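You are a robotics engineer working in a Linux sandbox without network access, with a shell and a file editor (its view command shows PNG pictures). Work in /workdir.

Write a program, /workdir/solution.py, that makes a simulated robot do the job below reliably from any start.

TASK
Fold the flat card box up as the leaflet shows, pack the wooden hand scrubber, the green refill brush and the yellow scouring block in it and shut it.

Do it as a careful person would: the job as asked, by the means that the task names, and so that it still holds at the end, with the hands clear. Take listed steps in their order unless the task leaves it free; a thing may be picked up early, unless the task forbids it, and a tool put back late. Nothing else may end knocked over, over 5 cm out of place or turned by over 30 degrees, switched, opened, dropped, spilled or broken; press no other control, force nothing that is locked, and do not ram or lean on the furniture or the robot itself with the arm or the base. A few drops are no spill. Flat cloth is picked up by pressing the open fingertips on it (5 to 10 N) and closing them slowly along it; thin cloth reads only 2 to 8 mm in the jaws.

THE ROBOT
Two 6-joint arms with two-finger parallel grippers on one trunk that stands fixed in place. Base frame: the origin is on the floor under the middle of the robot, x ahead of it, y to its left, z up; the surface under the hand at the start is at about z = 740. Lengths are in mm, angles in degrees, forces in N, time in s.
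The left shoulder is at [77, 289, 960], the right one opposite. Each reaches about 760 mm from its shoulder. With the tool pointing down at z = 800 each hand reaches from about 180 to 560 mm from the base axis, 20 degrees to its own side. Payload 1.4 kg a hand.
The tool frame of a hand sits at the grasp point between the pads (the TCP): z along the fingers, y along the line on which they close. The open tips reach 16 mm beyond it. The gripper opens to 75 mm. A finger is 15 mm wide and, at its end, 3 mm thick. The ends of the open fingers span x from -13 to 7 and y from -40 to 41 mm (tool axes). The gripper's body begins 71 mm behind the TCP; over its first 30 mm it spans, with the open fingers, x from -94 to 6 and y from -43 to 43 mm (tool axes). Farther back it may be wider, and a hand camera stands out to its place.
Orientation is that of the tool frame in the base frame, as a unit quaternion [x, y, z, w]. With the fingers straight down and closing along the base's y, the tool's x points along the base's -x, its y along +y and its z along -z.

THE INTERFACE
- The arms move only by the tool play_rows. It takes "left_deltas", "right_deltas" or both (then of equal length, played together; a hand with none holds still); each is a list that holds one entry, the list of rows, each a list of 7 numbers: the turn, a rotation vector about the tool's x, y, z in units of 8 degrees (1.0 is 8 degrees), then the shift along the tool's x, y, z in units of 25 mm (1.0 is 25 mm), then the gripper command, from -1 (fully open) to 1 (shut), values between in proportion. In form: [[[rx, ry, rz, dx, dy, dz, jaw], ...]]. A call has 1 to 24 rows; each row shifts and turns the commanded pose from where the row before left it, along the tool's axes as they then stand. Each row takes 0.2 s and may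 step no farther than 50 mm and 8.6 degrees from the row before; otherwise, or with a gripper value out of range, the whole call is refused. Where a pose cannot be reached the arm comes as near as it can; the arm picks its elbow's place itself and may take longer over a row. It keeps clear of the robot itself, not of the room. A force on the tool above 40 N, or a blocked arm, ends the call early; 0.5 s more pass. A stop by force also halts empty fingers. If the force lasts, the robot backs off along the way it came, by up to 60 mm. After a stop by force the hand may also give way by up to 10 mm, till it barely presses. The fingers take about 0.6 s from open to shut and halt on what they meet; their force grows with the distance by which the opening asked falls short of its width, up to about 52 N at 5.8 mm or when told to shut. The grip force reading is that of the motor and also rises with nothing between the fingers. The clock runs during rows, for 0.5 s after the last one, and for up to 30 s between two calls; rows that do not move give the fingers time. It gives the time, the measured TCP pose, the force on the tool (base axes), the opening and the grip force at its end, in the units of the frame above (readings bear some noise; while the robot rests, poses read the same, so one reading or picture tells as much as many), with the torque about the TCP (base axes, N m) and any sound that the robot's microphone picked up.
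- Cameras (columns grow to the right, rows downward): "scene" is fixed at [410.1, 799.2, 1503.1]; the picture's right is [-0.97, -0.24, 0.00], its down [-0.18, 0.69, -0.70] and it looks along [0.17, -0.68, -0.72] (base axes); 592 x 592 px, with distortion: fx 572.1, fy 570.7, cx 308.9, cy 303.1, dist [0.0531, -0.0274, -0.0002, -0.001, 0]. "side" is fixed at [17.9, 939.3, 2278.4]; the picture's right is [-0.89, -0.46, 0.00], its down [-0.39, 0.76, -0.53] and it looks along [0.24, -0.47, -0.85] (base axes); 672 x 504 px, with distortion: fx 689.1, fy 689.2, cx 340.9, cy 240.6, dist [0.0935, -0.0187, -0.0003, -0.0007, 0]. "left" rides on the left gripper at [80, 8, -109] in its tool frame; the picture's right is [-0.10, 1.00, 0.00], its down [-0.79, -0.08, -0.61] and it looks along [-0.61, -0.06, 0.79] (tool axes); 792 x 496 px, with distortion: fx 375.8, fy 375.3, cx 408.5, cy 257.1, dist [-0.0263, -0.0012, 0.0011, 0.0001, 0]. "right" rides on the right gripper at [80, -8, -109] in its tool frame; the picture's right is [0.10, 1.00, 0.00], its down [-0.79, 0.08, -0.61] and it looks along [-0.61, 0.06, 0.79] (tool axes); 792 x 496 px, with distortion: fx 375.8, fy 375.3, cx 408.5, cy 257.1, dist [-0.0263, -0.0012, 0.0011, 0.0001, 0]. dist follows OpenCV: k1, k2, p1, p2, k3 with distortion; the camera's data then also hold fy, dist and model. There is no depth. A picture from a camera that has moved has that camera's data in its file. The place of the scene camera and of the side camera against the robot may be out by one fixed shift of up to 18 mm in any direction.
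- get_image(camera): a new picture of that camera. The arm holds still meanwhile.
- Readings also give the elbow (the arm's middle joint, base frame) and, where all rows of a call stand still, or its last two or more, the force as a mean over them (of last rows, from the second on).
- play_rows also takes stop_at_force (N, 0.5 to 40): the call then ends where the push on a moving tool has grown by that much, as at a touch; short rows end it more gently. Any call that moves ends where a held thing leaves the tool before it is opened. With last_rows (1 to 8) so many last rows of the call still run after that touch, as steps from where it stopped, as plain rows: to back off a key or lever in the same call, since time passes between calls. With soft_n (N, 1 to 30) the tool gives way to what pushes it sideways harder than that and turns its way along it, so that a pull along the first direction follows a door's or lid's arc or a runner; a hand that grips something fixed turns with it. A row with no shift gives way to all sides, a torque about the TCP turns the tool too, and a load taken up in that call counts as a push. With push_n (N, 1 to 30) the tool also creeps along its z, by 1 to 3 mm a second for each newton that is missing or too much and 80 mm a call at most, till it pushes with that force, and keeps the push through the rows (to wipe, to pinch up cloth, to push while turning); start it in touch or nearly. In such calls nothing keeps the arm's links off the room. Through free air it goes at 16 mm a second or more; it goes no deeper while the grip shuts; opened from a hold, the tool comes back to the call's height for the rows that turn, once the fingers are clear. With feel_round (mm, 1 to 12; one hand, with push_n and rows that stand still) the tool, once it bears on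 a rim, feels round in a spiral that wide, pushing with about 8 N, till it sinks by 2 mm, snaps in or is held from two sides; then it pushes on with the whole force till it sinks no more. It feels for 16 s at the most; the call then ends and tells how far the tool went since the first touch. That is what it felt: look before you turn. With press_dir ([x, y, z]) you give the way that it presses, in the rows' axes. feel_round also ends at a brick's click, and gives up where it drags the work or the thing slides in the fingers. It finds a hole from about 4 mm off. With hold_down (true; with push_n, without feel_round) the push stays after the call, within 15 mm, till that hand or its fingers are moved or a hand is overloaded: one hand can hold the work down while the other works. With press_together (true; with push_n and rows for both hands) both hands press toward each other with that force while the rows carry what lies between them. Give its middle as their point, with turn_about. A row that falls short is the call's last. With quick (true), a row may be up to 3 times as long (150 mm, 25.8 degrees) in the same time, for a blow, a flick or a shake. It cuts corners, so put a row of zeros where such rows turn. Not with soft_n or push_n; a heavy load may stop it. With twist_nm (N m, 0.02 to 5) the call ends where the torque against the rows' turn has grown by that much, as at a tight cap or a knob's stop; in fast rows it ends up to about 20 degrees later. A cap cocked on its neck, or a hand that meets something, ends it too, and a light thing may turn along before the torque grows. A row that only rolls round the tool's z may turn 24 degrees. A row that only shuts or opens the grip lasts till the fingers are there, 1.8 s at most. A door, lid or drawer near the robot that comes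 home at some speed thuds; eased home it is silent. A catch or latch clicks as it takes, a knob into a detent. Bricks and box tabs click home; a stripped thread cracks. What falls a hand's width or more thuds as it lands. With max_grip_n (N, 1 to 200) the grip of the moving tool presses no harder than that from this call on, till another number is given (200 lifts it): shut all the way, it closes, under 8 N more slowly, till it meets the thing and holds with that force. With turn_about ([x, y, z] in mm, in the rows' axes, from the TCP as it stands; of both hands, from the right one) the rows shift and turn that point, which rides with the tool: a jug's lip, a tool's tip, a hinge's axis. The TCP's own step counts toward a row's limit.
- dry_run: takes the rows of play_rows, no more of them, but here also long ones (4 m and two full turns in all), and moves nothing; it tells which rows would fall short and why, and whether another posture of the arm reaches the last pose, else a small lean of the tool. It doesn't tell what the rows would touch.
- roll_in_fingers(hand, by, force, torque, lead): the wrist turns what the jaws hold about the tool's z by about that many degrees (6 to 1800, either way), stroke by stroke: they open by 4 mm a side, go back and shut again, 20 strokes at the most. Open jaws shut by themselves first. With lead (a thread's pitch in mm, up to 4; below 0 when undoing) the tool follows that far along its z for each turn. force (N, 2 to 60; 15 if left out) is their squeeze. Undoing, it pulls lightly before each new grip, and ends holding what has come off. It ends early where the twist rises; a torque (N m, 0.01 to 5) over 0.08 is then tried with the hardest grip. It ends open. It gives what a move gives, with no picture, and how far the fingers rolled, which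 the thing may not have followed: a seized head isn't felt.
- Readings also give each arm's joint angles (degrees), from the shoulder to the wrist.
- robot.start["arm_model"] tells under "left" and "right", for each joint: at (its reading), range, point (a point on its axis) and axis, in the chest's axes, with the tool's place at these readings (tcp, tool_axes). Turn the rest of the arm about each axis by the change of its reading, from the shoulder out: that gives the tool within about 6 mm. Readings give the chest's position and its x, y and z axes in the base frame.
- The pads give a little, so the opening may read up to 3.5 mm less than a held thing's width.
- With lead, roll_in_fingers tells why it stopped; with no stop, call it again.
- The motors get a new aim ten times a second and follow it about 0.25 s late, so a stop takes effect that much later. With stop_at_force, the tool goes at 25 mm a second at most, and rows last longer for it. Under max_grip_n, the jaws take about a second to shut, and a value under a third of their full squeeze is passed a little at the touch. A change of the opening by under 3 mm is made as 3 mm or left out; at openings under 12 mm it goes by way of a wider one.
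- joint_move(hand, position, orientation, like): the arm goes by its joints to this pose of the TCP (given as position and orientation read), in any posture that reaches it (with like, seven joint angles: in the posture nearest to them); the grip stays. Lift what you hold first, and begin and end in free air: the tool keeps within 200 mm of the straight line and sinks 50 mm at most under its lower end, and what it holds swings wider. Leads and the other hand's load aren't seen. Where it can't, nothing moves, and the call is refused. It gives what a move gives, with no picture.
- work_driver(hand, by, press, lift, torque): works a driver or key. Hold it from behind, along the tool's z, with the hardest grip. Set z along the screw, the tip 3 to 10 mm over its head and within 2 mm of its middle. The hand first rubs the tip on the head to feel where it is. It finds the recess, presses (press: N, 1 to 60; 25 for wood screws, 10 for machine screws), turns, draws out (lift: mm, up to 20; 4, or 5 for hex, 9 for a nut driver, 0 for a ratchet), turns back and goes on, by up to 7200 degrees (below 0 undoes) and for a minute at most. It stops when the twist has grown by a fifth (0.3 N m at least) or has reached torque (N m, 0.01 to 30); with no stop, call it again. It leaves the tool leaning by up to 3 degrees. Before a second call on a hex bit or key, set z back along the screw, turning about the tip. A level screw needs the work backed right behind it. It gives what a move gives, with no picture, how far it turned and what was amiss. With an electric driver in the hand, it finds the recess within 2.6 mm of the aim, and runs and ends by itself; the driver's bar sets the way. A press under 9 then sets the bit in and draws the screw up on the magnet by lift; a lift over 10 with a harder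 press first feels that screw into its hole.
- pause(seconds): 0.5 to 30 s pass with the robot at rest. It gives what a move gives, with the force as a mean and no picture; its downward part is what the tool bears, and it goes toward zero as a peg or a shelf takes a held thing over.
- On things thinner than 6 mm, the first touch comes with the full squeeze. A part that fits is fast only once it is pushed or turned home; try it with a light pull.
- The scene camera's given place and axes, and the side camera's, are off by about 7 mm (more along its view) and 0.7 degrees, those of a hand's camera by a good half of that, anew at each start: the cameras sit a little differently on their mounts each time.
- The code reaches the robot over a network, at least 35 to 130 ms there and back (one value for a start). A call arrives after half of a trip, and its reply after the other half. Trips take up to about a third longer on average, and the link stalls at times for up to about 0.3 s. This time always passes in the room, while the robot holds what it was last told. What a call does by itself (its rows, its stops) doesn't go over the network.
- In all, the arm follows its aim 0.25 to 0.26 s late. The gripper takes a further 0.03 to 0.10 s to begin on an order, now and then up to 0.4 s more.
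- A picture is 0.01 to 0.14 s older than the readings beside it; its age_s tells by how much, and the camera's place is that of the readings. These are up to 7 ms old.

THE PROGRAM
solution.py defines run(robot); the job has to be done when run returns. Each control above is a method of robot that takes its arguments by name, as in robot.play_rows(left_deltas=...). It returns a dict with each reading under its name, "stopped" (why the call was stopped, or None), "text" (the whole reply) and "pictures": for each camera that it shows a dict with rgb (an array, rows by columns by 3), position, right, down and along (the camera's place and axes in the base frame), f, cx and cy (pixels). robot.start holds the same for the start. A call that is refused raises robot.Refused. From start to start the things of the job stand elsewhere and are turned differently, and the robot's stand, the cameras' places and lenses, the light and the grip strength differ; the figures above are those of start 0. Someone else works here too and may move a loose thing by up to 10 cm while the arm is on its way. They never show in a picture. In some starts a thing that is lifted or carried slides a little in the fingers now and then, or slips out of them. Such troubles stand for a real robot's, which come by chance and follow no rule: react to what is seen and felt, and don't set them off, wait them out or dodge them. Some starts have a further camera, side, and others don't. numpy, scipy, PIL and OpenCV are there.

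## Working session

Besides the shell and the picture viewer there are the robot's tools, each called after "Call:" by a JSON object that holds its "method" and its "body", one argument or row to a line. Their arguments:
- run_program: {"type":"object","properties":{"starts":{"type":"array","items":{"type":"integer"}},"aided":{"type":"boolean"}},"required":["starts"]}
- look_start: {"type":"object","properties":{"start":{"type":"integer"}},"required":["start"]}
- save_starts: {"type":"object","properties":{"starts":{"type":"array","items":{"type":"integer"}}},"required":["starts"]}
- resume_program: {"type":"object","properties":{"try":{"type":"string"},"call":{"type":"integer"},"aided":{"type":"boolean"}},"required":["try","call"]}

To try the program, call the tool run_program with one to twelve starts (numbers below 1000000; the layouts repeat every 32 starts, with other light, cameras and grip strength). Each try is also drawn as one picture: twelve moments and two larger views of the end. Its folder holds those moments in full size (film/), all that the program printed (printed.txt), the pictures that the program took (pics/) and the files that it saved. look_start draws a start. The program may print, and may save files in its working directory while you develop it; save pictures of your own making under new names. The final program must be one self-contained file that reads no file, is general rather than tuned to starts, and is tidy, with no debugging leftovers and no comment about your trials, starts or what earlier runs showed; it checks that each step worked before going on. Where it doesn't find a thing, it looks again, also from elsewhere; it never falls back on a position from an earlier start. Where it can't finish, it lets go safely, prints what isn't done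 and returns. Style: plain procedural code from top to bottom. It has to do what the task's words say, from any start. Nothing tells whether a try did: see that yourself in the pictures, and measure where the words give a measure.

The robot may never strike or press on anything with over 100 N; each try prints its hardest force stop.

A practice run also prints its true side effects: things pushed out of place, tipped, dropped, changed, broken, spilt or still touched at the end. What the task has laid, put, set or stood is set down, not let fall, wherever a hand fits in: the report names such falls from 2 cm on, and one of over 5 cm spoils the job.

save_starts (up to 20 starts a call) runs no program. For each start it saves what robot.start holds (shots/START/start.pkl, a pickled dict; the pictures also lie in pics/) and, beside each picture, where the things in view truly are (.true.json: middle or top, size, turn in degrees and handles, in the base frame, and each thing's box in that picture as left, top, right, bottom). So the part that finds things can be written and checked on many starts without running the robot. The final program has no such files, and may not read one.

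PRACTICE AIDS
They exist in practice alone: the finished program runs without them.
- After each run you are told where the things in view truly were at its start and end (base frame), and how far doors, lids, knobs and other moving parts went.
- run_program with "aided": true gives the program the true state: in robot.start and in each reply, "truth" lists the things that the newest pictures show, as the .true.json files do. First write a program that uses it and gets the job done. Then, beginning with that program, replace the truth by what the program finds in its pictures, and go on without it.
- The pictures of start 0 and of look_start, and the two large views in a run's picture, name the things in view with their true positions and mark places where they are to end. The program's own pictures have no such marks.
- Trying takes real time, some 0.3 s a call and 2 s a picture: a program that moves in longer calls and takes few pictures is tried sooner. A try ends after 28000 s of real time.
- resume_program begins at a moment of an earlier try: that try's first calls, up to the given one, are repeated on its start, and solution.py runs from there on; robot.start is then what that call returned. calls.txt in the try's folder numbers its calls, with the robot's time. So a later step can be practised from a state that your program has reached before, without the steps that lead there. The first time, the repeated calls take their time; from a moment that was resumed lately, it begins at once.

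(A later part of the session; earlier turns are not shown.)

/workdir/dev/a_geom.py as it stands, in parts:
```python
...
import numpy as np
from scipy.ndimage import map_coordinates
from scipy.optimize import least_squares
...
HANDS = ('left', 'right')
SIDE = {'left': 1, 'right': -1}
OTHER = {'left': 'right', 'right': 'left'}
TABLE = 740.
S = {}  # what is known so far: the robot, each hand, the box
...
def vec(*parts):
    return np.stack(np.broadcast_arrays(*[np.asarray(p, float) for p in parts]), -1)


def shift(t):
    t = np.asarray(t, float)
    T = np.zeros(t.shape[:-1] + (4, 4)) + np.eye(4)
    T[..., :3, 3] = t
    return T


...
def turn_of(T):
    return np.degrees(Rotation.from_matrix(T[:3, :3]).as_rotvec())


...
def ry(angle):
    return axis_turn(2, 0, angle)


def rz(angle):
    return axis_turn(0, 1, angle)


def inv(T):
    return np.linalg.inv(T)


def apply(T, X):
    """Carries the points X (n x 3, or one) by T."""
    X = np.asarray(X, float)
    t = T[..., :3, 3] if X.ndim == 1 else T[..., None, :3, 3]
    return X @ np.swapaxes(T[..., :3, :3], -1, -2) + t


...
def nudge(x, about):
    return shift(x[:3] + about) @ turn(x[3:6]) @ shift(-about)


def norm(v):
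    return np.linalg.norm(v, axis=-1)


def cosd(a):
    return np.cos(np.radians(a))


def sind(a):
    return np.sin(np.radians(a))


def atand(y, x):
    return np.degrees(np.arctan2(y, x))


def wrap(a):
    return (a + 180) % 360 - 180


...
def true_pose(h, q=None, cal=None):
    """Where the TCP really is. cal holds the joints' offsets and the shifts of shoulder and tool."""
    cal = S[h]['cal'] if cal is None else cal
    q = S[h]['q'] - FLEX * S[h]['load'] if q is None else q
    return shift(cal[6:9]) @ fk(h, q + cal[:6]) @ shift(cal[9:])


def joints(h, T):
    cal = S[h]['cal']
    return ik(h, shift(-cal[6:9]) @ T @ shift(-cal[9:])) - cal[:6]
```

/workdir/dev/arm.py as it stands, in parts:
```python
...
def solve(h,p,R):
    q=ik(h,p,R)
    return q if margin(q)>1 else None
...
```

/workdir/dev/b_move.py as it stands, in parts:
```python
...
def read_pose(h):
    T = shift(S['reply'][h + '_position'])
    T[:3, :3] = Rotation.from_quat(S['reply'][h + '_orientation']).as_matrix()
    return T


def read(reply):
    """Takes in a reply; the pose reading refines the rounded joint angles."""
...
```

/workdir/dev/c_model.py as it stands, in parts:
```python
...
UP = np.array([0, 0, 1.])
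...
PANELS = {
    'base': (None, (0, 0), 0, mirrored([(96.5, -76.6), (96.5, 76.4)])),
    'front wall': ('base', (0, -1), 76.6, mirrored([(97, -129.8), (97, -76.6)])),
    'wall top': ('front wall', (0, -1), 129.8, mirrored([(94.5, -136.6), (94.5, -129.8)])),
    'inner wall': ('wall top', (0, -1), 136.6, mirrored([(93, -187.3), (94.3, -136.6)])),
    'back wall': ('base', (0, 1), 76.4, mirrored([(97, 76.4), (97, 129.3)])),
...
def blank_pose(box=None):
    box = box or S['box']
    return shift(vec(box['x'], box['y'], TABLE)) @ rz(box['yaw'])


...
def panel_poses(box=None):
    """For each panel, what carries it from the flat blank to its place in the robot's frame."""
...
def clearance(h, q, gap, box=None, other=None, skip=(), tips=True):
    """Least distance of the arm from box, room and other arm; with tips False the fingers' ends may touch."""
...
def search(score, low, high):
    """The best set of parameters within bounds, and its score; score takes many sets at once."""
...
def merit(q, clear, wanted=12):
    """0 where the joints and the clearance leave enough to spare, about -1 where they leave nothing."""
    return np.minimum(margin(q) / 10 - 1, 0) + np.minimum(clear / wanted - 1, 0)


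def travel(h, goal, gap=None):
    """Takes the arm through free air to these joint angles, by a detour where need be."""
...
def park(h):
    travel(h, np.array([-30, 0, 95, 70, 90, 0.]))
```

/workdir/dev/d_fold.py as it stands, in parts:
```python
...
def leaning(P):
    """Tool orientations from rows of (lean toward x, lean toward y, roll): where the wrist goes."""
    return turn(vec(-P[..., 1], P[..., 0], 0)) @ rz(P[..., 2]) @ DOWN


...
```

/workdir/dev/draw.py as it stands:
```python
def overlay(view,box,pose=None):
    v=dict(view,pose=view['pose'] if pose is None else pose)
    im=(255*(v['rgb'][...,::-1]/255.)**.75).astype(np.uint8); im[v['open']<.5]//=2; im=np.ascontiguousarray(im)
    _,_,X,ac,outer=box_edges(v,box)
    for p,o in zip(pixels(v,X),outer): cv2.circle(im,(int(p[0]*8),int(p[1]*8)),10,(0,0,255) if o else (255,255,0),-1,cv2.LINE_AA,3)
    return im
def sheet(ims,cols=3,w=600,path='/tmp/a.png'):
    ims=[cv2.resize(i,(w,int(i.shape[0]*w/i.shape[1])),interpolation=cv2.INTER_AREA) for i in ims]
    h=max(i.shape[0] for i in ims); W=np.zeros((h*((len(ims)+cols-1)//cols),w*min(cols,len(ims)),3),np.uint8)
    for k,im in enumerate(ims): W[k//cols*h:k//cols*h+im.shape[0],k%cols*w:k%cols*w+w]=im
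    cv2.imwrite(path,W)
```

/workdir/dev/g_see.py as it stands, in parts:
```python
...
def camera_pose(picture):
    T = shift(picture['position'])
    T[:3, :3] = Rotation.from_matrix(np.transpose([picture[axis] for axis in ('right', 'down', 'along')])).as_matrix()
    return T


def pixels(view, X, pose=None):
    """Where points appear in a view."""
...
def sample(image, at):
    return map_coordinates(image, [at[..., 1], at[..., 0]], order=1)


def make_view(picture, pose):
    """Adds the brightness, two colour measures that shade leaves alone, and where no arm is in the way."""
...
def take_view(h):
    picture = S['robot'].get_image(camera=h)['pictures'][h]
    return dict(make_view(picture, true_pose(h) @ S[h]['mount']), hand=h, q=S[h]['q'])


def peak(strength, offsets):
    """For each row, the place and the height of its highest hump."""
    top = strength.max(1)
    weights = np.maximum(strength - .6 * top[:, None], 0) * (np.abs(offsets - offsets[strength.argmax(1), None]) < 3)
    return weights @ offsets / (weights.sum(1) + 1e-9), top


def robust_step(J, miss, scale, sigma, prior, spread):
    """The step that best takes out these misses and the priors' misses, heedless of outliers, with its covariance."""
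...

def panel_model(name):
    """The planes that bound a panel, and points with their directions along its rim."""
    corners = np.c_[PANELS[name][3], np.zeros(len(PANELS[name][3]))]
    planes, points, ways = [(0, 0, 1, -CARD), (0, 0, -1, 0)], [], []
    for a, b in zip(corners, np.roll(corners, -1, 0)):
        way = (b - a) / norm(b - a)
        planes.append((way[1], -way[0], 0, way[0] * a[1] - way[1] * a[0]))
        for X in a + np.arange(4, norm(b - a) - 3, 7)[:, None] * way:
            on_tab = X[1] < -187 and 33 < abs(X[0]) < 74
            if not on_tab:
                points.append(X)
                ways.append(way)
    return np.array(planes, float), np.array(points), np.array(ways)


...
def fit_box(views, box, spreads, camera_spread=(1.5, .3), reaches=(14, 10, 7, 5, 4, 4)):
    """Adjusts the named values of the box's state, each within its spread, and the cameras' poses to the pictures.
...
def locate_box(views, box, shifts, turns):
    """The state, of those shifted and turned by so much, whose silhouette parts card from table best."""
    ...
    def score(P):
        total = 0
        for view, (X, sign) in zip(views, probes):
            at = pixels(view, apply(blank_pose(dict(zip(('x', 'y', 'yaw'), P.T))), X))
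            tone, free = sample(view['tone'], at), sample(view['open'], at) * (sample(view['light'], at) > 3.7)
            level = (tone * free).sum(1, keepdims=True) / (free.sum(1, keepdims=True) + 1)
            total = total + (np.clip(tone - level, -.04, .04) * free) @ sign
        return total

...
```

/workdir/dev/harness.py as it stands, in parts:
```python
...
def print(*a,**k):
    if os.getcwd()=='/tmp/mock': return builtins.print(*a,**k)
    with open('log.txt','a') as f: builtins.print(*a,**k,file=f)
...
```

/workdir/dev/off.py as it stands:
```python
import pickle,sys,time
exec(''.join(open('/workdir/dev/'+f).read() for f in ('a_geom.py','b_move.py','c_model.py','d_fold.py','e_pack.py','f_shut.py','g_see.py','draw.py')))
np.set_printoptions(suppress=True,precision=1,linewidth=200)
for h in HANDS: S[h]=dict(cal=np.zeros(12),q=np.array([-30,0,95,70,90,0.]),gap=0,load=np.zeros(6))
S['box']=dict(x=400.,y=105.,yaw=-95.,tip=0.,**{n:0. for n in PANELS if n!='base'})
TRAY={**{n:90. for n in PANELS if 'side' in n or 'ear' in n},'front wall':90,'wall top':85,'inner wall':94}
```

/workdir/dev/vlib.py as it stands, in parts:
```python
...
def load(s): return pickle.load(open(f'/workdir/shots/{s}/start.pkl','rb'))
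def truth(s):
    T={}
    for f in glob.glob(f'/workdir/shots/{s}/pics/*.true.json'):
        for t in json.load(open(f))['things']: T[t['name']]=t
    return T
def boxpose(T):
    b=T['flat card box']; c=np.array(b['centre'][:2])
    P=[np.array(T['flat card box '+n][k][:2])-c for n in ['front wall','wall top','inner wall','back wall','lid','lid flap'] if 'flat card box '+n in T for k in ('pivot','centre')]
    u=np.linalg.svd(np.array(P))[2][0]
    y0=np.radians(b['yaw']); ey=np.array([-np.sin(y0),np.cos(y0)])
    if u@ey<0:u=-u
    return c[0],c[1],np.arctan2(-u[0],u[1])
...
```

View /tmp/a.png

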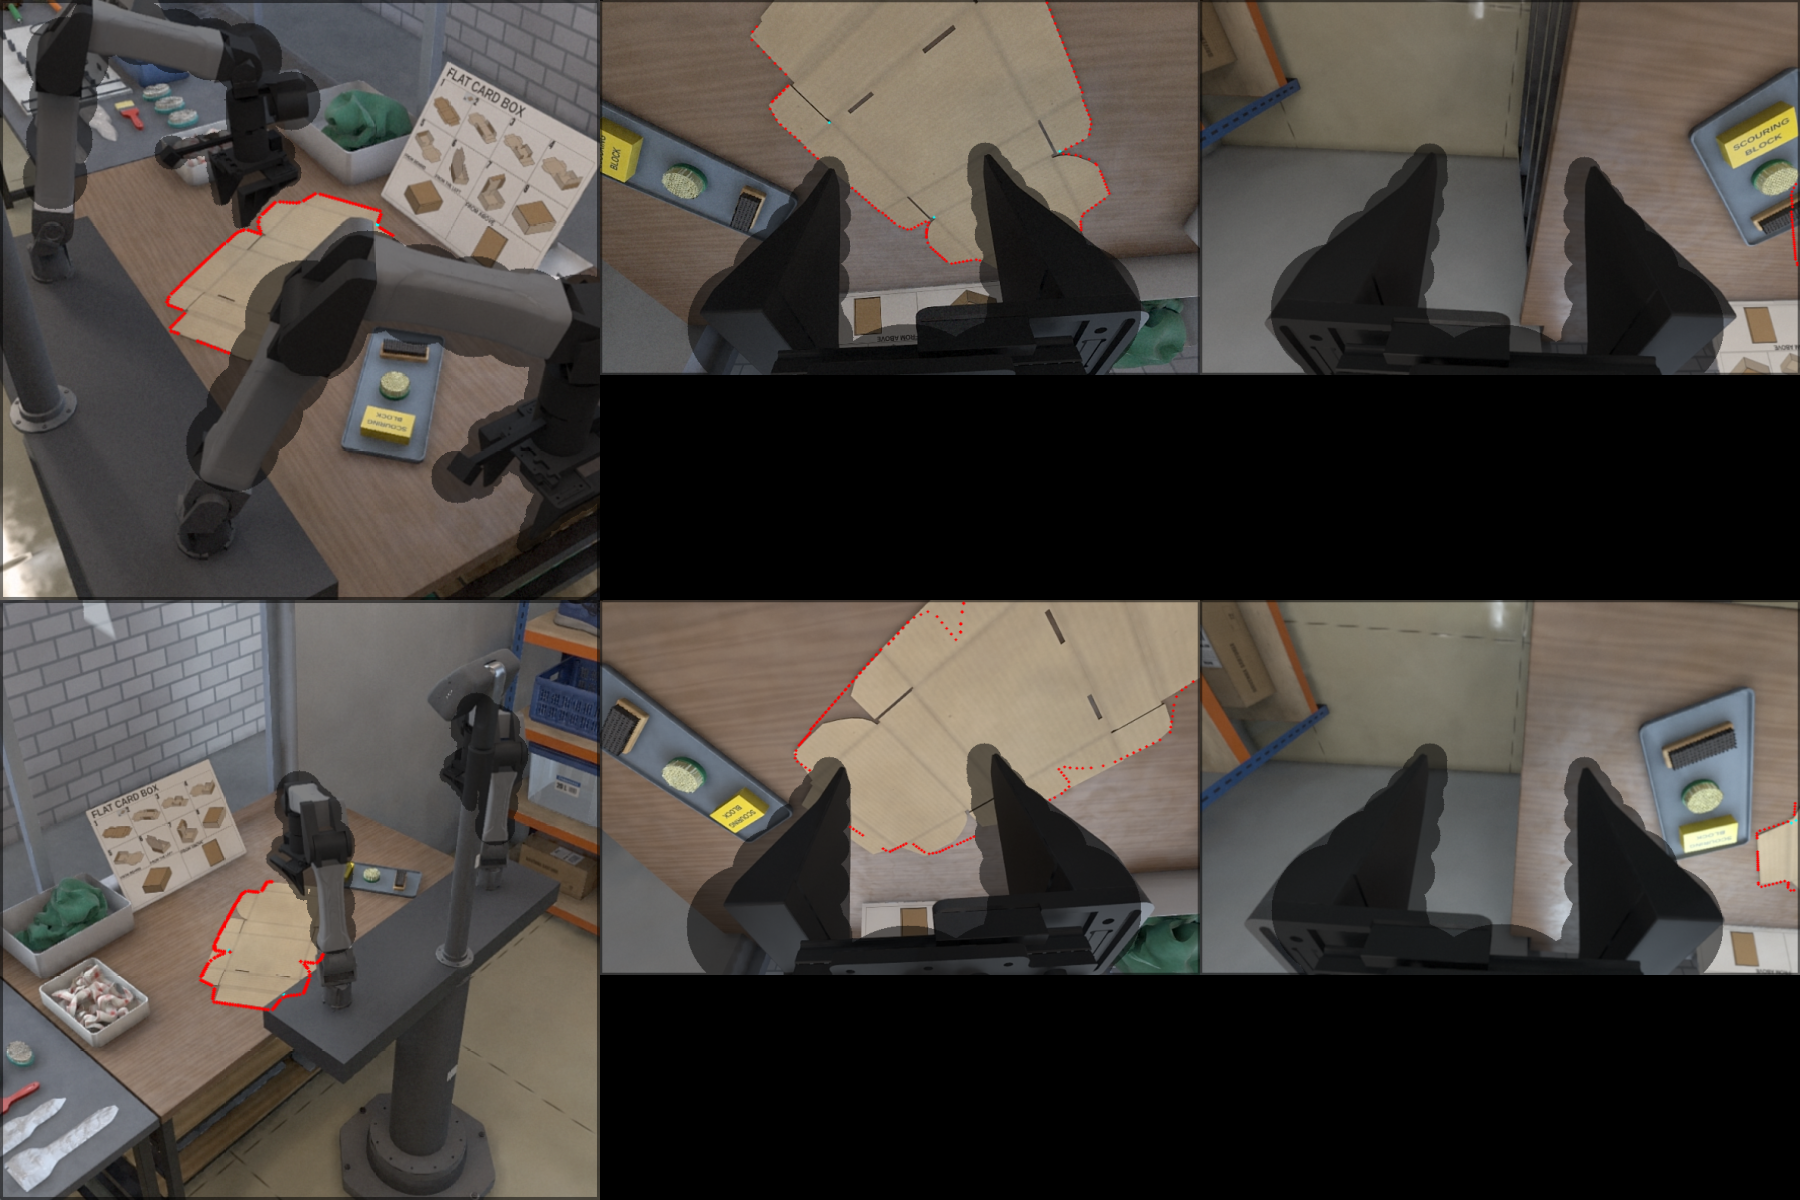

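```bash
cd /workdir/dev && cat > h_start.py <<'E'


# ---------------------------------------------------------------- learning the hands' errors and the room

FINGER_OUTLINE = np.array([(10.43, 65.19, -67.67), (8.59, 44.35, -12.76), (8.06, 39.81, 15.39), (6.82, 37.48, 15.48),
                           (-4.24, 37.41, 15.2), (-38.49, 37.6, -28.85)])  # open jaws, tool frame
FINGER_SPANS = [(.35, .9, 8), (.1, .92, 8), (.35, .65, 2), (.2, .8, 4), (.05, .6, 8)]
CAL_SPREAD = np.array([.6, .6, .6, 3, 2, 3, 12, 12, 8, 1.5, 1.5, 1.5])
CAL_VIEWS = [  # point of the blank; the camera's lean ahead, lean to its own side, roll and distance
    ((0, 60), (-10, 30, 0, 330)), ((-40, -40), (10, 5, -60, 220)), ((40, 120), (-35, 15, 50, 220)),
    ((0, 60), (0, 55, 40, 380)), ((0, 140), (20, 35, -20, 230)), ((40, -30), (-25, -15, 10, 220)),
    ((0, 40), (-35, 40, -50, 270))]
GRID = vec(*np.mgrid[100:1001:5, -600:751:5], TABLE)


def fit_mount(view, mount):
    """The camera's pose in the tool frame, from the open fingers' outline, and the share of that which was found."""
    ways = np.repeat(np.diff(FINGER_OUTLINE, axis=0), [n for *_, n in FINGER_SPANS], 0)
    X = np.vstack([np.linspace(a + (b - a) * t0, a + (b - a) * t1, n)
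                   for a, b, (t0, t1, n) in zip(FINGER_OUTLINE, FINGER_OUTLINE[1:], FINGER_SPANS)])
    sign = np.repeat([1, -1], len(X))
    X, ways = np.vstack([X, X * [1, -1, 1]]), np.vstack([ways, ways * [1, -1, 1]])
    grey, x = cv2.GaussianBlur(view['rgb'].mean(2), (0, 0), .7), np.zeros(6)
    for reach in (30, 15, 8, 5, 3, 3):
        poses = np.array([nudge(x + step, mount[:3, 3]) @ mount for step in np.eye(7, 6, -1) * .1])
        at, *moved = pixels(view, X, poses)
        normal = (pixels(view, X + ways / 100, poses[0]) - at)[:, ::-1] * [-1, 1]
        normal *= (sign / norm(normal))[:, None]
        offsets = np.arange(-reach - 1.5, reach + 1.6, .25)
        level = sample(grey, at[:, None] + offsets[:, None] * normal[:, None])
        inside, outside = level[:, :-12], level[:, 12:]
        miss, top = peak((outside - inside) * (inside < np.maximum(60, .6 * outside)), offsets[6:-6])
        J = ((np.array(moved) - at) * normal).sum(-1).T * 10
        x += robust_step(J[top > 18], miss[top > 18], max(reach / 3, 1), .5, -x, np.repeat([10, .5], 3))[0]
    return np.mean((top > 18) & (np.abs(miss) < .7)), nudge(x, mount[:3, 3]) @ mount


def find_blank(views):
    """The flat blank's state, wherever it lies, and the number of its outline's points that were found."""
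    def found(box):
        return sum(fit_box([view], locate_box([view], box, 50, 10), {}, (15, 3), WIDE)[3][0].sum() for view in views)

    flat = dict.fromkeys(['tip', *list(PANELS)[1:]], 0.)
    boxes = [locate_box(views, dict(flat, x=430, y=100, yaw=yaw), 275, 40) for yaw in (0, 90, 180, -90)]
    return max(((box, found(box)) for box in boxes), key=lambda pair: pair[1])


def viewpoint(h, target, wanted, other=None, slack=(30, 30, 60, 80)):
    """Joint angles that turn the camera on the target, as near as can be to the wanted leans, roll and distance."""
    wanted = np.multiply(wanted, [1, SIDE[h], SIDE[h], 1])

    def postures(P):
        return joints(h, shift(target) @ leaning(P) @ shift(vec(0, 0, -P[..., 3])) @ ry(20) @ shift(-S[h]['mount'][:3, 3]))

    def score(P):
        q = postures(P)
        return 3 * merit(q, clearance(h, q, 75, other=other), 50) - (((P - wanted) / slack)**2).sum(1)

    return postures(search(score, wanted - [45, 45, 130, 20], wanted + [45, 45, 130, 150])[0])


def fit_arms(sightings):
    """Fits both arms' errors and the blank's place to sightings of hand, joints, camera pose over the blank and its
    covariance. Gives the sightings' misses in standard deviations."""
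    noise, about = np.diag(np.repeat([1.2, .35], 3)**2), shift([0, 0, 150])

    def misses(x):
        B, cal, rows = blank_pose(dict(zip(PLACE, x[24:]))), dict(left=x[:12], right=x[12:24]), []
        for h, q, camera, covariance in sightings:
            D = inv(B @ camera @ about) @ true_pose(h, q, cal[h]) @ S[h]['mount'] @ about
            rows.append(np.linalg.solve(np.linalg.cholesky(covariance + noise), np.r_[D[:3, 3], turn_of(D)]))
        return np.array(rows)

    x = np.r_[S['left']['cal'], S['right']['cal'], [S['box'][key] for key in PLACE]]
    x = least_squares(lambda x: np.r_[misses(x).ravel(), x[:24] / np.tile(CAL_SPREAD, 2)], x, loss='soft_l1').x
    S['left']['cal'], S['right']['cal'] = x[:12], x[12:24]
    S['box'].update(zip(PLACE, x[24:]))
    return np.abs(misses(x)).max(1)


def calibrate():
    """Looks at the flat blank from many postures. Gives the views, or None if they disagree."""
    sightings, views, best = [], [], {h: 0 for h in HANDS}
    for h, series in (('left', CAL_VIEWS[:3]), ('right', CAL_VIEWS), ('left', CAL_VIEWS[3:])):
        park(OTHER[h])
        for point, wanted in series:
            travel(h, viewpoint(h, apply(blank_pose(), [*point, 0]), wanted), 75)
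            view = take_view(h)
            share, mount = fit_mount(view, inv(read_pose(h)) @ camera_pose(view))
            if share > best[h]:
                best[h], S[h]['mount'] = share, mount
            box = locate_box([view], S['box'], 100, 20)
            _, (camera,), covariance, (found,) = fit_box([view], box, {}, (15, 3), WIDE)
            print('  cal view', h, found.sum(), len(found), np.sqrt(np.diag(covariance)), 'mount', round(share, 2))
            if found.sum() > max(40, .6 * len(found)):
                sightings.append((h, view['q'], inv(blank_pose(box)) @ camera, covariance))
                views.append(view)
                misses = fit_arms(sightings)
    enough = all(sum(view['hand'] == h for view in views) >= 4 for h in HANDS)
    print('cal', S['left']['cal'], S['right']['cal'], len(views), misses)
    if enough and (misses > 4).sum() < 2:
        return [dict(view, pose=blank_pose() @ camera) for view, (_, _, camera, _), miss in zip(views, sightings, misses) if miss < 4]


def footprint(box, names=PANELS):
    """The cells of the grid over which these panels are."""
    cells = np.zeros(GRID.shape[:2], np.uint8)
    for name, T in panel_poses(box).items():
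        if name in names:
            corners = apply(T, [(*corner, 0) for corner in PANELS[name][3]])
            cv2.fillConvexPoly(cells, cell_of(corners)[:, ::-1].round().astype(np.int32), 1)
    return cells > 0


def cell_of(points):
    return (points[..., :2] - GRID[0, 0, :2]) / 5


def survey(views):
    """Maps the table's near edge and how far each place is from anything but bare table."""
    blank = footprint(S['box'])
    near = distance_transform_edt(~blank) * 5
    bare = np.zeros(blank.shape, bool)
    for view in views:
        at = pixels(view, GRID)
        warm = sample(view['warm'], at)
        shown = (sample(view['open'], at) > .99) & (sample(view['light'], at) > 3.5) & (norm(GRID - view['pose'][:3, 3]) < 2.7 * (view['pose'][2, 3] - TABLE))
        ring = shown & (near > 15) & (near < 70)
        if ring.sum() > 100:
            bare |= shown & (np.abs(warm - np.percentile(warm[ring], 70) + .02) < .11)
    bare = binary_opening(binary_closing(bare | blank, iterations=1), iterations=3)
    wood = (bare & (near > 20)).sum(1) * 5
    S['edge'] = GRID[np.argmax(wood > 200), 0, 0]
    S['room'] = distance_transform_edt(bare | (GRID[..., 0] < S['edge'] + 25)) * 5
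E
python3 - <<'E'
import re
p='/workdir/dev/'
s=open(p+'a_geom.py').read()
s=s.replace("from scipy.ndimage import map_coordinates","from scipy.ndimage import binary_closing, binary_opening, distance_transform_edt, map_coordinates")
open(p+'a_geom.py','w').write(s)
s=open(p+'g_see.py').read()
s=s.replace("def panel_model(name):","PLACE = ('x', 'y', 'yaw')\nWIDE = (20, 14, 10, 7, 5, 4, 4)  # pixels searched for an edge, round by round\n\n\ndef panel_model(name):")
s=s.replace("zip(('x', 'y', 'yaw'), P.T)","zip(PLACE, P.T)")
open(p+'g_see.py','w').write(s)
E
sed -i "s/'g_see.py',/'g_see.py','h_start.py',/" off.py
cat > t2.py <<'E'
exec(open('/workdir/dev/off.py').read())
from vlib import load,truth,boxpose
ims=[]
for s in range(32):
    st=load(s); read(st)
    for h in HANDS: S[h]['gap']=75
    views=[make_view(st['pictures'][c],camera_pose(st['pictures'][c])) for c in ('scene','left','right')]
    t0=time.time(); x,y,yaw=boxpose(truth(s)); yaw=np.degrees(yaw)
    b,n=find_blank(views[:2]); t1=time.time()
    o='%2d %s %d %.1fs'%(s,np.array([b['x']-x,b['y']-y,wrap(b['yaw']-yaw)]).round(),n,t1-t0)
    for h,v in zip(HANDS,views[1:]):
        sh,M=fit_mount(v,inv(read_pose(h))@v['pose']); o+=' %.2f'%sh
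    print(o,end=' | ' if s%3<2 else '\n')
E
OPENBLAS_NUM_THREADS=1 python3 t2.py
```

```text
 0 [-9. -1. -2.] 262 6.6s 0.97 0.97 |  1 [12. -9. -0.] 345 6.0s 0.97 0.93 |  2 [-12.  10.   0.] 372 5.7s 0.97 0.80
 3 [ -2. -13.  -1.] 363 6.2s 0.98 0.98 |  4 [-9. -9.  9.] 223 5.7s 0.98 0.98 |  5 [ 9. -3.  2.] 268 5.9s 0.98 0.92
 6 [-6.  1.  1.] 352 6.2s 1.00 0.88 |  7 [-8. -2.  1.] 244 6.7s 0.97 1.00 |  8 [-2.  7. -2.] 299 6.4s 0.98 0.93
 9 [28.  3.  0.] 285 5.9s 1.00 1.00 | 10 [-56.  19.   1.] 321 6.1s 1.00 1.00 | 11 [ 5. -1.  0.] 353 6.3s 0.97 0.97
12 [-2. -9. -0.] 294 6.4s 1.00 0.98 | 13 [ 53. -15. -18.] 284 6.6s 0.93 0.97 | 14 [ -3. -13.  -0.] 300 6.6s 0.97 0.98
15 [ 4. 12. -2.] 220 6.5s 1.00 0.95 | 16 [ 3. -4. -0.] 259 7.1s 0.98 0.95 | 17 [  9. -50.  -0.] 297 6.5s 0.97 0.98
18 [ 16. -14.  -0.] 219 6.3s 1.00 1.00 | 19 [-16.  -7.  -0.] 387 6.8s 1.00 0.98 | 20 [10. 14.  3.] 316 6.6s 1.00 0.98
21 [ 5. -0.  0.] 239 6.2s 1.00 0.98 | 22 [ 0.  4. -1.] 298 6.1s 1.00 0.97 | 23 [-2. -5. -3.] 309 5.6s 1.00 0.98
24 [ 17. -18.   3.] 336 5.8s 0.98 0.87 | 25 [-2. -0.  1.] 391 6.3s 1.00 0.87 | 26 [ 6. -4.  3.] 339 6.8s 0.97 1.00
27 [ 10. -18.   0.] 267 6.3s 1.00 0.98 | 28 [ 12.   1. -11.] 219 6.4s 0.98 0.97 | 29 [ 25. -11.   2.] 327 6.5s 0.93 0.95
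30 [ 1. -7.  1.] 354 6.8s 0.92 0.93 | 31 [13. -7.  4.] 336 6.7s 0.98 0.93 | 
```

```bash
cd /workdir/dev && cat > t3.py <<'E'
exec(open('/workdir/dev/off.py').read())
from vlib import load,truth,boxpose
ims=[]
for s in (0,1,2,3,5,6,8,11,13,17,20,23,25,29):
    st=load(s); read(st); T=truth(s)
    for h in HANDS: S[h]['gap']=75
    v=make_view(st['pictures']['right'],camera_pose(st['pictures']['right']))
    at=pixels(v,np.array(T['green refill brush']['centre'])); x0=int(np.clip(at[0]-130,0,792-260)); y0=int(np.clip(at[1]-110,0,496-220))
    c=np.s_[y0:y0+220,x0:x0+260]
    g=lambda a,lo,hi: cv2.cvtColor(np.clip((a[c]-lo)/(hi-lo)*255,0,255).astype(np.uint8),cv2.COLOR_GRAY2BGR)
    if len(ims)<8 and v['open'][int(np.clip(at[1],0,495)),int(np.clip(at[0],0,791))]: ims.append(np.vstack([v['rgb'][c][...,::-1],g(v['tone'],-.1,.4),g(v['light'],3,5)]))
sheet(ims,8,250)
E
OPENBLAS_NUM_THREADS=1 python3 t3.py
```

```text
(no output)
```

View /tmp/a.png

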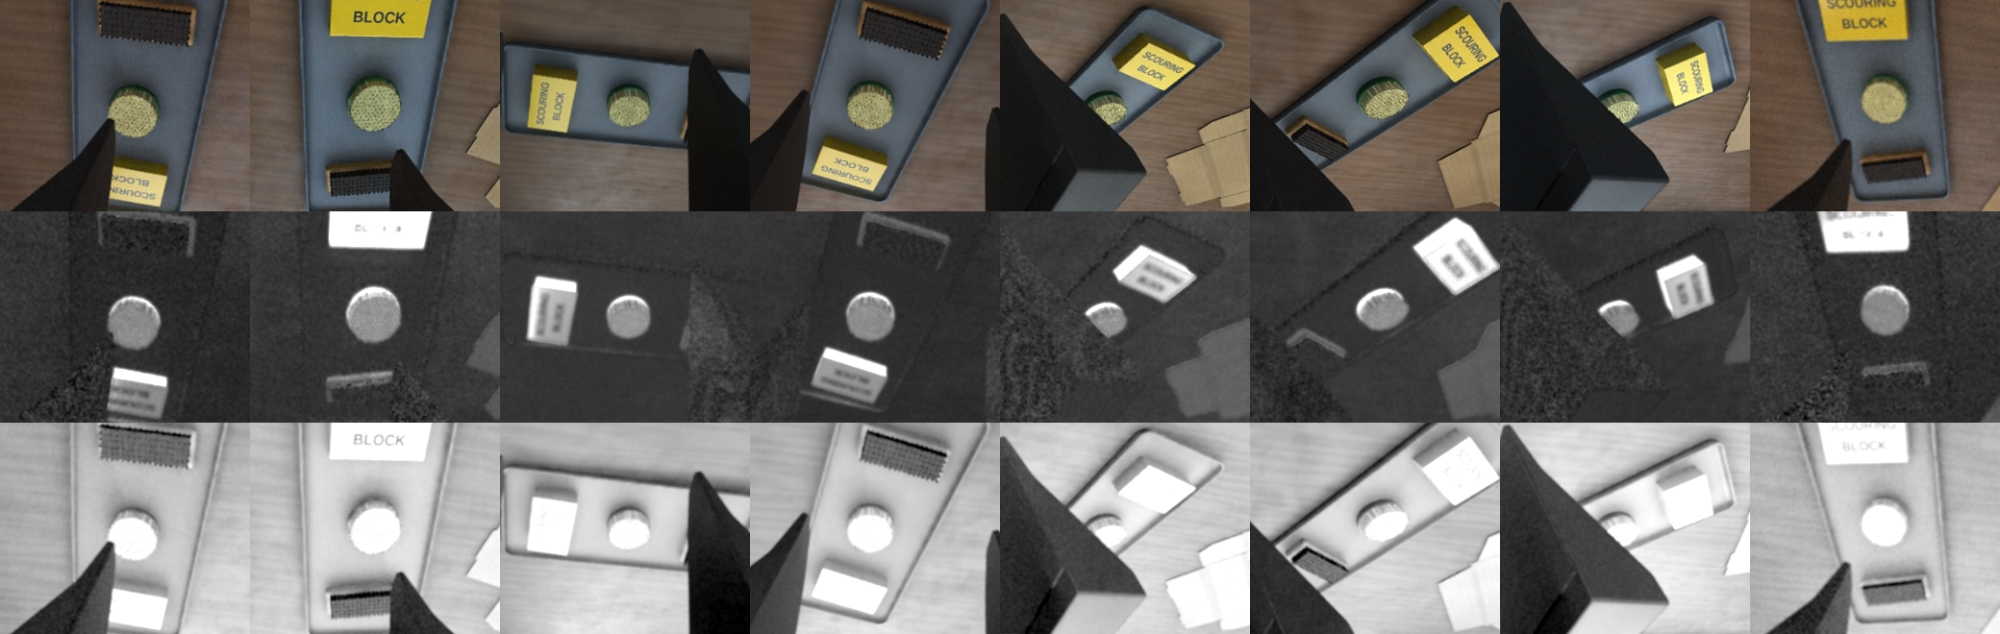

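```bash
cd /workdir/dev && cat > i_items.py <<'E'


# ---------------------------------------------------------------- finding the things to pack

def prism(length, width, bottom, top):
    """The corners of a block, or points round a disc where length and width are the same."""
    a = np.arange(0, 360, 20)
    plan = vec(cosd(a), sind(a)) if length == width else np.array([(1, 1), (1, -1), (-1, -1), (-1, 1)])
    return np.vstack([np.c_[plan * [length / 2, width / 2], np.full(len(plan), z)] for z in (bottom, top)])


ITEMS = {  # width, the part that stands out in a picture, place and turn in the box
    'yellow scouring block': (45, prism(75, 45, 0, 20), (-41, 4), 90),
    'green refill brush': (49, prism(48, 48, 0, 20), (26, 33), 0),
    'wooden hand scrubber': (32, prism(76, 29, 8, 20), (35, -20), 0)}


def item_marks(view, name):
    """Labels the patches that are dark like the scrubber's bristles, or yellow-green like the other two things."""
    key = 'light' if 'scrubber' in name else 'tone'
    around = np.median(view[key][view['open'] > .99][::50])
    marks = view[key] < around - .42 if key == 'light' else view[key] > around + .13
    marks = cv2.morphologyEx((marks * view['open']).astype(np.uint8), cv2.MORPH_OPEN, np.ones((3, 3)))
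    return cv2.connectedComponents(binary_fill_holes(marks).astype(np.uint8))[1]


def spot_item(view, name, floor=TABLE + 4):
    """How well the best patch of a view has the thing's shape, and the thing's pose there."""
    labels, corners = item_marks(view, name), ITEMS[name][1]
    at = pixels(view, GRID + (floor - TABLE + 12) * UP)
    on_table = map_coordinates(labels, [at[..., 1], at[..., 0]], order=0)
    areas = np.bincount(on_table.ravel()) * 25 / np.ptp(corners[:, :2], axis=0).prod()
    best = 0, None
    for label in np.flatnonzero((areas > .6) & (areas < 2.6)):
        rows, columns = np.nonzero(labels == label)
        origin = np.array([columns.min(), rows.min()]) - 30
        patch = np.zeros((np.ptp(rows) + 60, np.ptp(columns) + 60), np.uint8)
        patch[rows - origin[1], columns - origin[0]] = 1

        def poses(P):
            return shift(vec(P[..., 0], P[..., 1], floor)) @ rz(P[..., 2])

        def overlap(outline):
            hull = cv2.convexHull(((outline - origin) * 16).astype(np.int32))
            drawn = cv2.fillConvexPoly(0 * patch, hull, 1, shift=4)
            return np.count_nonzero(drawn & patch) / np.count_nonzero(drawn | patch)

        middle = np.r_[GRID[on_table == label][:, :2].mean(0), 0]
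        P, share = search(lambda P: np.array([overlap(outline) for outline in pixels(view, apply(poses(P), corners))]),
                          middle - [8, 8, 100], middle + [8, 8, 100])
        whole = sample(view['open'], pixels(view, apply(poses(P), corners * 1.1))).min() > .99
        if whole and share > best[0]:
            best = share, poses(P)
    return best
E
sed -i 's/binary_closing, binary_opening,/binary_closing, binary_fill_holes, binary_opening,/' a_geom.py
sed -i "s/'h_start.py',/'h_start.py','i_items.py',/" off.py
cat > t4.py <<'E'
exec(open('/workdir/dev/off.py').read())
from vlib import load,truth,boxpose
for s in range(32):
    st=load(s); read(st); T=truth(s)
    for h in HANDS: S[h]['gap']=75
    o='%2d'%s; t0=time.time()
    for c in ('right','side'):
      v=make_view(st['pictures'][c],camera_pose(st['pictures'][c]))
      for n in ITEMS:
        sh,P=spot_item(v,n)
        o+=' | %.2f %3.0f %3.0f'%(sh,norm(P[:2,3]-T[n]['centre'][:2]),(atand(P[1,0],P[0,0])-T[n]['yaw']+90)%180-90 if 'green' not in n else 0) if sh else ' |      -      '
    print(o,'%.1fs'%(time.time()-t0))
E
OPENBLAS_NUM_THREADS=1 python3 t4.py
```

```text
 0 |      -       |      -       | 0.70  10   3 |      -       |      -       | 0.66 856  11 0.3s
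 1 | 0.98   4   0 | 0.90   5   0 |      -       | 0.96  17  -2 | 0.79  16   0 | 0.67 812 -81 0.2s
 2 | 0.96   2   1 | 0.90   3   0 | 0.23 135  68 | 0.97  13   0 | 0.53  90   0 | 0.59 739 -42 0.3s
 3 | 0.52  78 -71 | 0.87   6   0 | 0.72   7   2 | 0.54  68  53 |      -       | 0.66 632 -18 0.3s
 4 |      -       |      -       |      -       |      -       |      -       | 0.51 616  31 0.2s
 5 | 0.81  10   1 | 0.68  97   0 | 0.28 188 -73 | 0.96  11  -0 | 0.91   8   0 | 0.78  11   1 0.2s
 6 | 0.91  21  -6 | 0.64  75   0 | 0.24 195  74 |      -       |      -       | 0.61  17   5 0.2s
 7 | 0.93  11   1 | 0.88   7   0 | 0.75   3   1 | 0.93  38  -3 | 0.77  34   0 | 0.57 726  28 0.3s
 8 | 0.54  81  -5 | 0.83  13   0 | 0.24 294 -77 | 0.96  22  -0 | 0.30 418   0 | 0.63 438  81 0.3s
 9 | 0.97  19  -3 | 0.83  24   0 | 0.54  30  -4 | 0.97  16  -2 | 0.77  11   0 | 0.64  19   6 0.2s
10 | 0.95  42  -1 | 0.86  37   0 | 0.66  32  -0 | 0.96  13   0 | 0.70   8   0 | 0.63  15   5 0.3s
11 | 0.96  16   2 | 0.64  78   0 | 0.21 164  71 | 0.96  12  -1 | 0.84   6   0 | 0.34 819  47 0.2s
12 | 0.97   8   3 | 0.57  82   0 | 0.76  19   1 | 0.68  28   6 |      -       | 0.67  27  13 0.2s
13 | 0.98   9   2 | 0.87  13   0 |      -       | 0.95  22  -1 | 0.53 104   0 | 0.65  23  -7 0.2s
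14 | 0.80  18  -5 | 0.89  12   0 | 0.73   7  -2 | 0.95  33  -1 | 0.54  89   0 | 0.65  36 -12 0.2s
15 | 0.61  82 -65 | 0.93  39   0 | 0.44  36   5 | 0.50  92   5 | 0.79  13   0 | 0.77  27  -0 0.2s
16 | 0.58  69   2 | 0.92  17   0 | 0.65  25   3 | 0.96  26  -1 | 0.83  20   0 | 0.70 958  -4 0.3s
17 | 0.48  56 -41 | 0.71  50   0 | 0.24 466  66 |      -       |      -       | 0.80  24   5 0.2s
18 |      -       |      -       | 0.75   3   1 |      -       | 0.58  19   0 | 0.60  23 -10 0.2s
19 |      -       | 0.90  17   0 | 0.74  11   4 | 0.97  11   1 |      -       | 0.66  12   7 0.2s
20 | 0.95  12  -0 | 0.89  11   0 | 0.72  13   1 | 0.94  31  -1 | 0.69  31   0 | 0.63 659 -68 0.3s
21 |      -       |      -       |      -       | 0.98  12   0 |      -       | 0.64  14  14 0.2s
22 | 0.50 116 -42 | 0.76  35   0 | 0.59  29  -7 | 0.95  19   2 | 0.88  15   0 | 0.78  23  -1 0.3s
23 | 0.53 125  70 | 0.83  34   0 | 0.58 360 -13 | 0.91  29   4 | 0.75  18   0 | 0.69 765 -55 0.3s
24 | 0.97  20  -3 | 0.59  68   0 | 0.19 353 -89 | 0.98  13  -1 | 0.86  14   0 |      -       0.2s
25 |      -       |      -       | 0.10 429 -21 |      -       | 0.89  18   0 | 0.52 828 -73 0.2s
26 |      -       | 0.91  17   0 | 0.74  16   5 |      -       |      -       | 0.60 849 -78 0.2s
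27 |      -       | 0.89  12   0 | 0.59   9   4 | 0.96   9   1 | 0.87   9   0 | 0.50  15  -3 0.2s
28 | 0.57  95  48 | 0.92   7   0 | 0.63  12   6 | 0.49  19  68 | 0.77  10   0 | 0.58 881  23 0.4s
29 | 0.51  93  78 | 0.77  30   0 | 0.52  32  -7 |      -       |      -       | 0.60  17  -4 0.2s
30 | 0.96  23   2 | 0.96  32   0 | 0.39 714  56 |      -       |      -       | 0.75 774 -54 0.2s
31 | 0.98  23  -0 | 0.55  67   0 | 0.34 367  79 | 0.94  12  -1 | 0.90   9   0 | 0.54  14  -6 0.2s
```

```bash
cd /workdir/dev && cat > t5.py <<'E'
exec(open('/workdir/dev/off.py').read())
from vlib import load,truth,boxpose
ims=[];name='wooden hand scrubber'
for s in (0,3,7,9,10,15,22,27,28,29):
    st=load(s); read(st); T=truth(s)
    for h in HANDS: S[h]['gap']=75
    v=make_view(st['pictures']['right'],camera_pose(st['pictures']['right']))
    sh,P=spot_item(v,name); at=pixels(v,apply(P,[0,0,10])); x0=int(np.clip(at[0]-70,0,792-140)); y0=int(np.clip(at[1]-60,0,496-120))
    c=np.s_[y0:y0+120,x0:x0+140]
    a=(255*(v['rgb'][...,::-1]/255.)**.6).astype(np.uint8); m=cv2.cvtColor(((item_marks(v,name)>0)*160).astype(np.uint8),cv2.COLOR_GRAY2BGR)
    cv2.polylines(m,[cv2.convexHull(pixels(v,apply(P,ITEMS[name][1])).astype(np.int32))],True,(0,0,255))
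    ims.append(cv2.resize(np.vstack([a[c],m[c]]),None,fx=3,fy=3,interpolation=cv2.INTER_CUBIC))
sheet(ims,5,300)
E
OPENBLAS_NUM_THREADS=1 python3 t5.py
```

```text
(no output)
```

View /tmp/a.png

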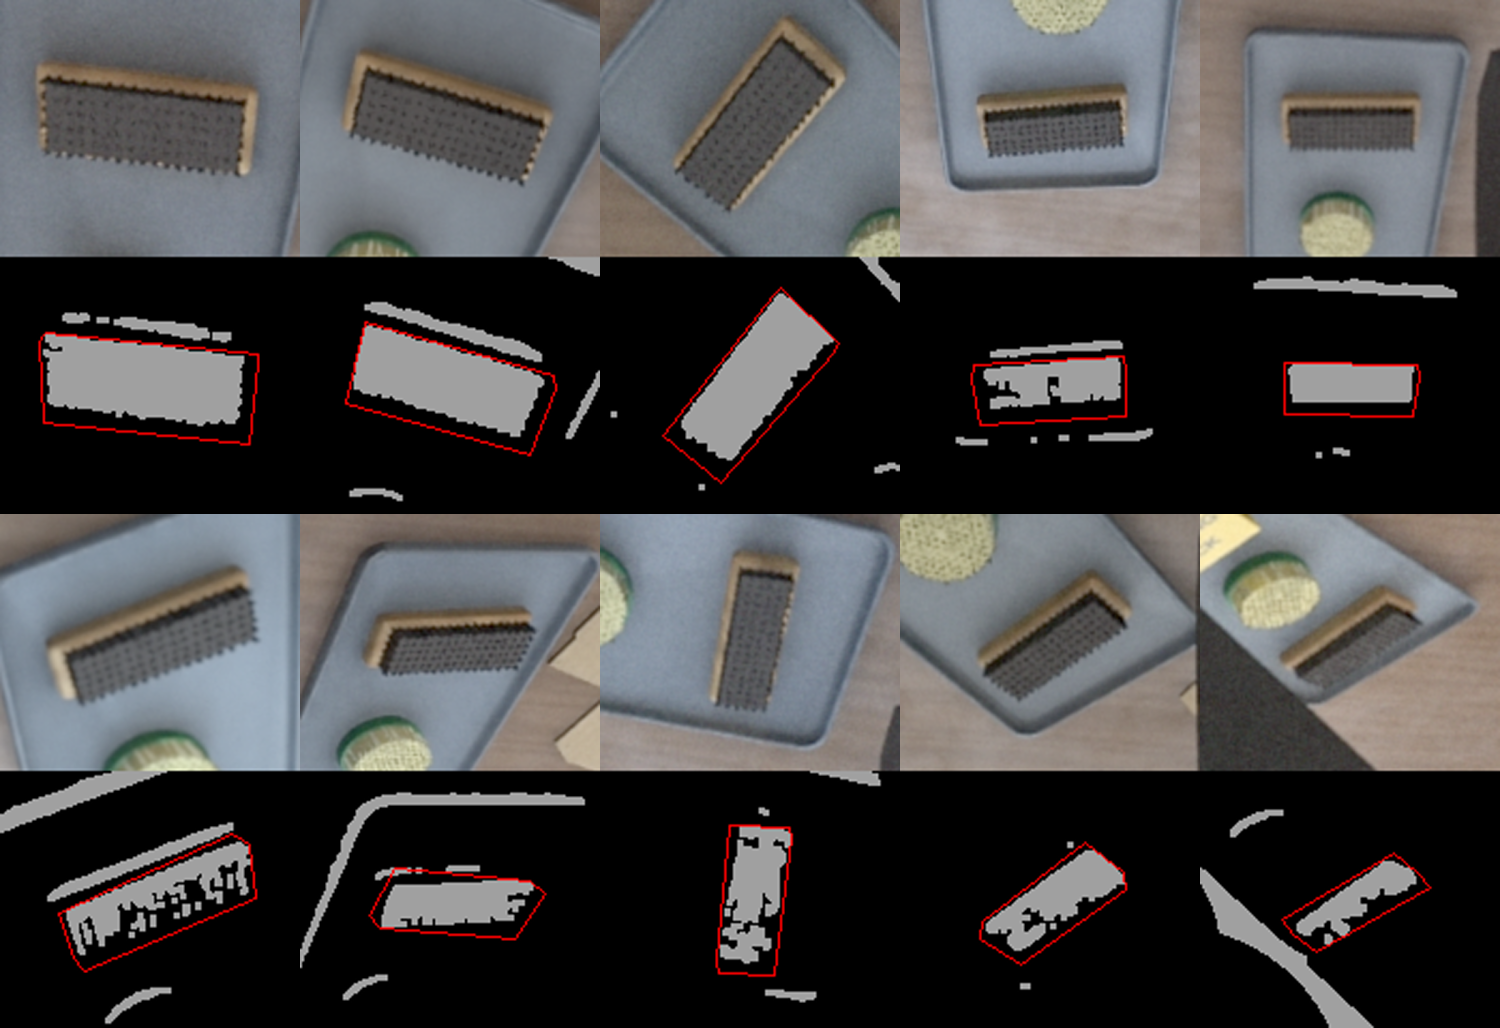

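```bash
cd /workdir/dev && python3 - <<'E'
s=open('i_items.py').read()
a=s.index("def item_marks"); b=s.index("        origin = np.array")
s=s[:a]+'''def patches(view, name, floor):
    """The pixels and the middle of each patch of about a thing's size that is dark like the scrubber's bristles,
    or yellow-green like the other two things."""
    shown = view['open'] > .99
    if 'scrubber' in name:
        light = np.where(shown, view['light'], np.median(view['light'][shown]))
        contrast = (cv2.medianBlur((light * 45).astype(np.uint8), 151) / 45 - light) / .4
    else:
        contrast = (view['tone'] - np.median(view['tone'][shown])) / .15
    at = pixels(view, GRID + (floor - TABLE + 12) * UP)
    for level in (.65, 1, 1.4):
        marks = binary_opening(binary_fill_holes((contrast > level) & shown), iterations=2)
        labels = cv2.connectedComponents(marks.astype(np.uint8))[1]
        on_table = map_coordinates(labels, [at[..., 1], at[..., 0]], order=0)
        areas = np.bincount(on_table.ravel()) * 25 / np.ptp(ITEMS[name][1][:, :2], axis=0).prod()
        for label in np.flatnonzero((areas > .65) & (areas < 2.4)):
            yield *np.nonzero(labels == label), GRID[on_table == label][:, :2].mean(0)


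def spot_item(view, name, floor=TABLE + 4):
    """How well the best patch of a view has the thing's shape, and the thing's pose there."""
    corners, best = ITEMS[name][1], (0, None)
    for rows, columns, (x, y) in patches(view, name, floor):
'''+s[b:]
s=s.replace("        middle = np.r_[GRID[on_table == label][:, :2].mean(0), 0]\n","").replace("middle - [8, 8, 100], middle + [8, 8, 100])","(x - 8, y - 8, -100), (x + 8, y + 8, 100))")
s=s.replace("prism(76, 29, 8, 20)","prism(72, 25, 12, 20)")
open('i_items.py','w').write(s)
E
cat > t5.py <<'E'
exec(open('/workdir/dev/off.py').read())
from vlib import load,truth,boxpose
name='wooden hand scrubber'; V=[]
for s in (0,3,7,9,10,12,14,15,16,18,19,20,22,26,27,28,29):
    st=load(s); read(st); T=truth(s)
    for h in HANDS: S[h]['gap']=75
    V.append(make_view(st['pictures']['right'],camera_pose(st['pictures']['right'])))
for d in ((72,25,12,20),(72,25,14,20),(74,26,14,20),(70,24,12,20),(70,24,14,20)):
    ITEMS[name]=(32,prism(*d),0,0); r=np.array([spot_item(v,name)[0] for v in V]); print(d,(r*100).round(),r.mean().round(3))
E
OPENBLAS_NUM_THREADS=1 python3 t5.py
```

```text
(72, 25, 12, 20) [91. 92. 95. 82. 89. 96. 93. 95. 58. 96. 96. 90. 90. 93. 94. 92. 82.] 0.897
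(72, 25, 14, 20) [92. 93. 95. 85. 92. 96. 95. 95. 59. 95. 95. 91. 94. 94. 95. 94. 80.] 0.907
(74, 26, 14, 20) [88. 89. 89. 80. 89. 97. 90. 97. 57. 93. 92. 85. 89. 90. 92. 92. 80.] 0.877
(70, 24, 12, 20) [95. 96. 96. 86. 94. 95. 97. 94. 60. 96. 97. 95. 95. 97. 95. 93. 84.] 0.92
(70, 24, 14, 20) [95. 96. 97. 90. 97. 95. 97. 92. 60. 96. 97. 96. 98. 96. 94. 92. 81.] 0.922
```

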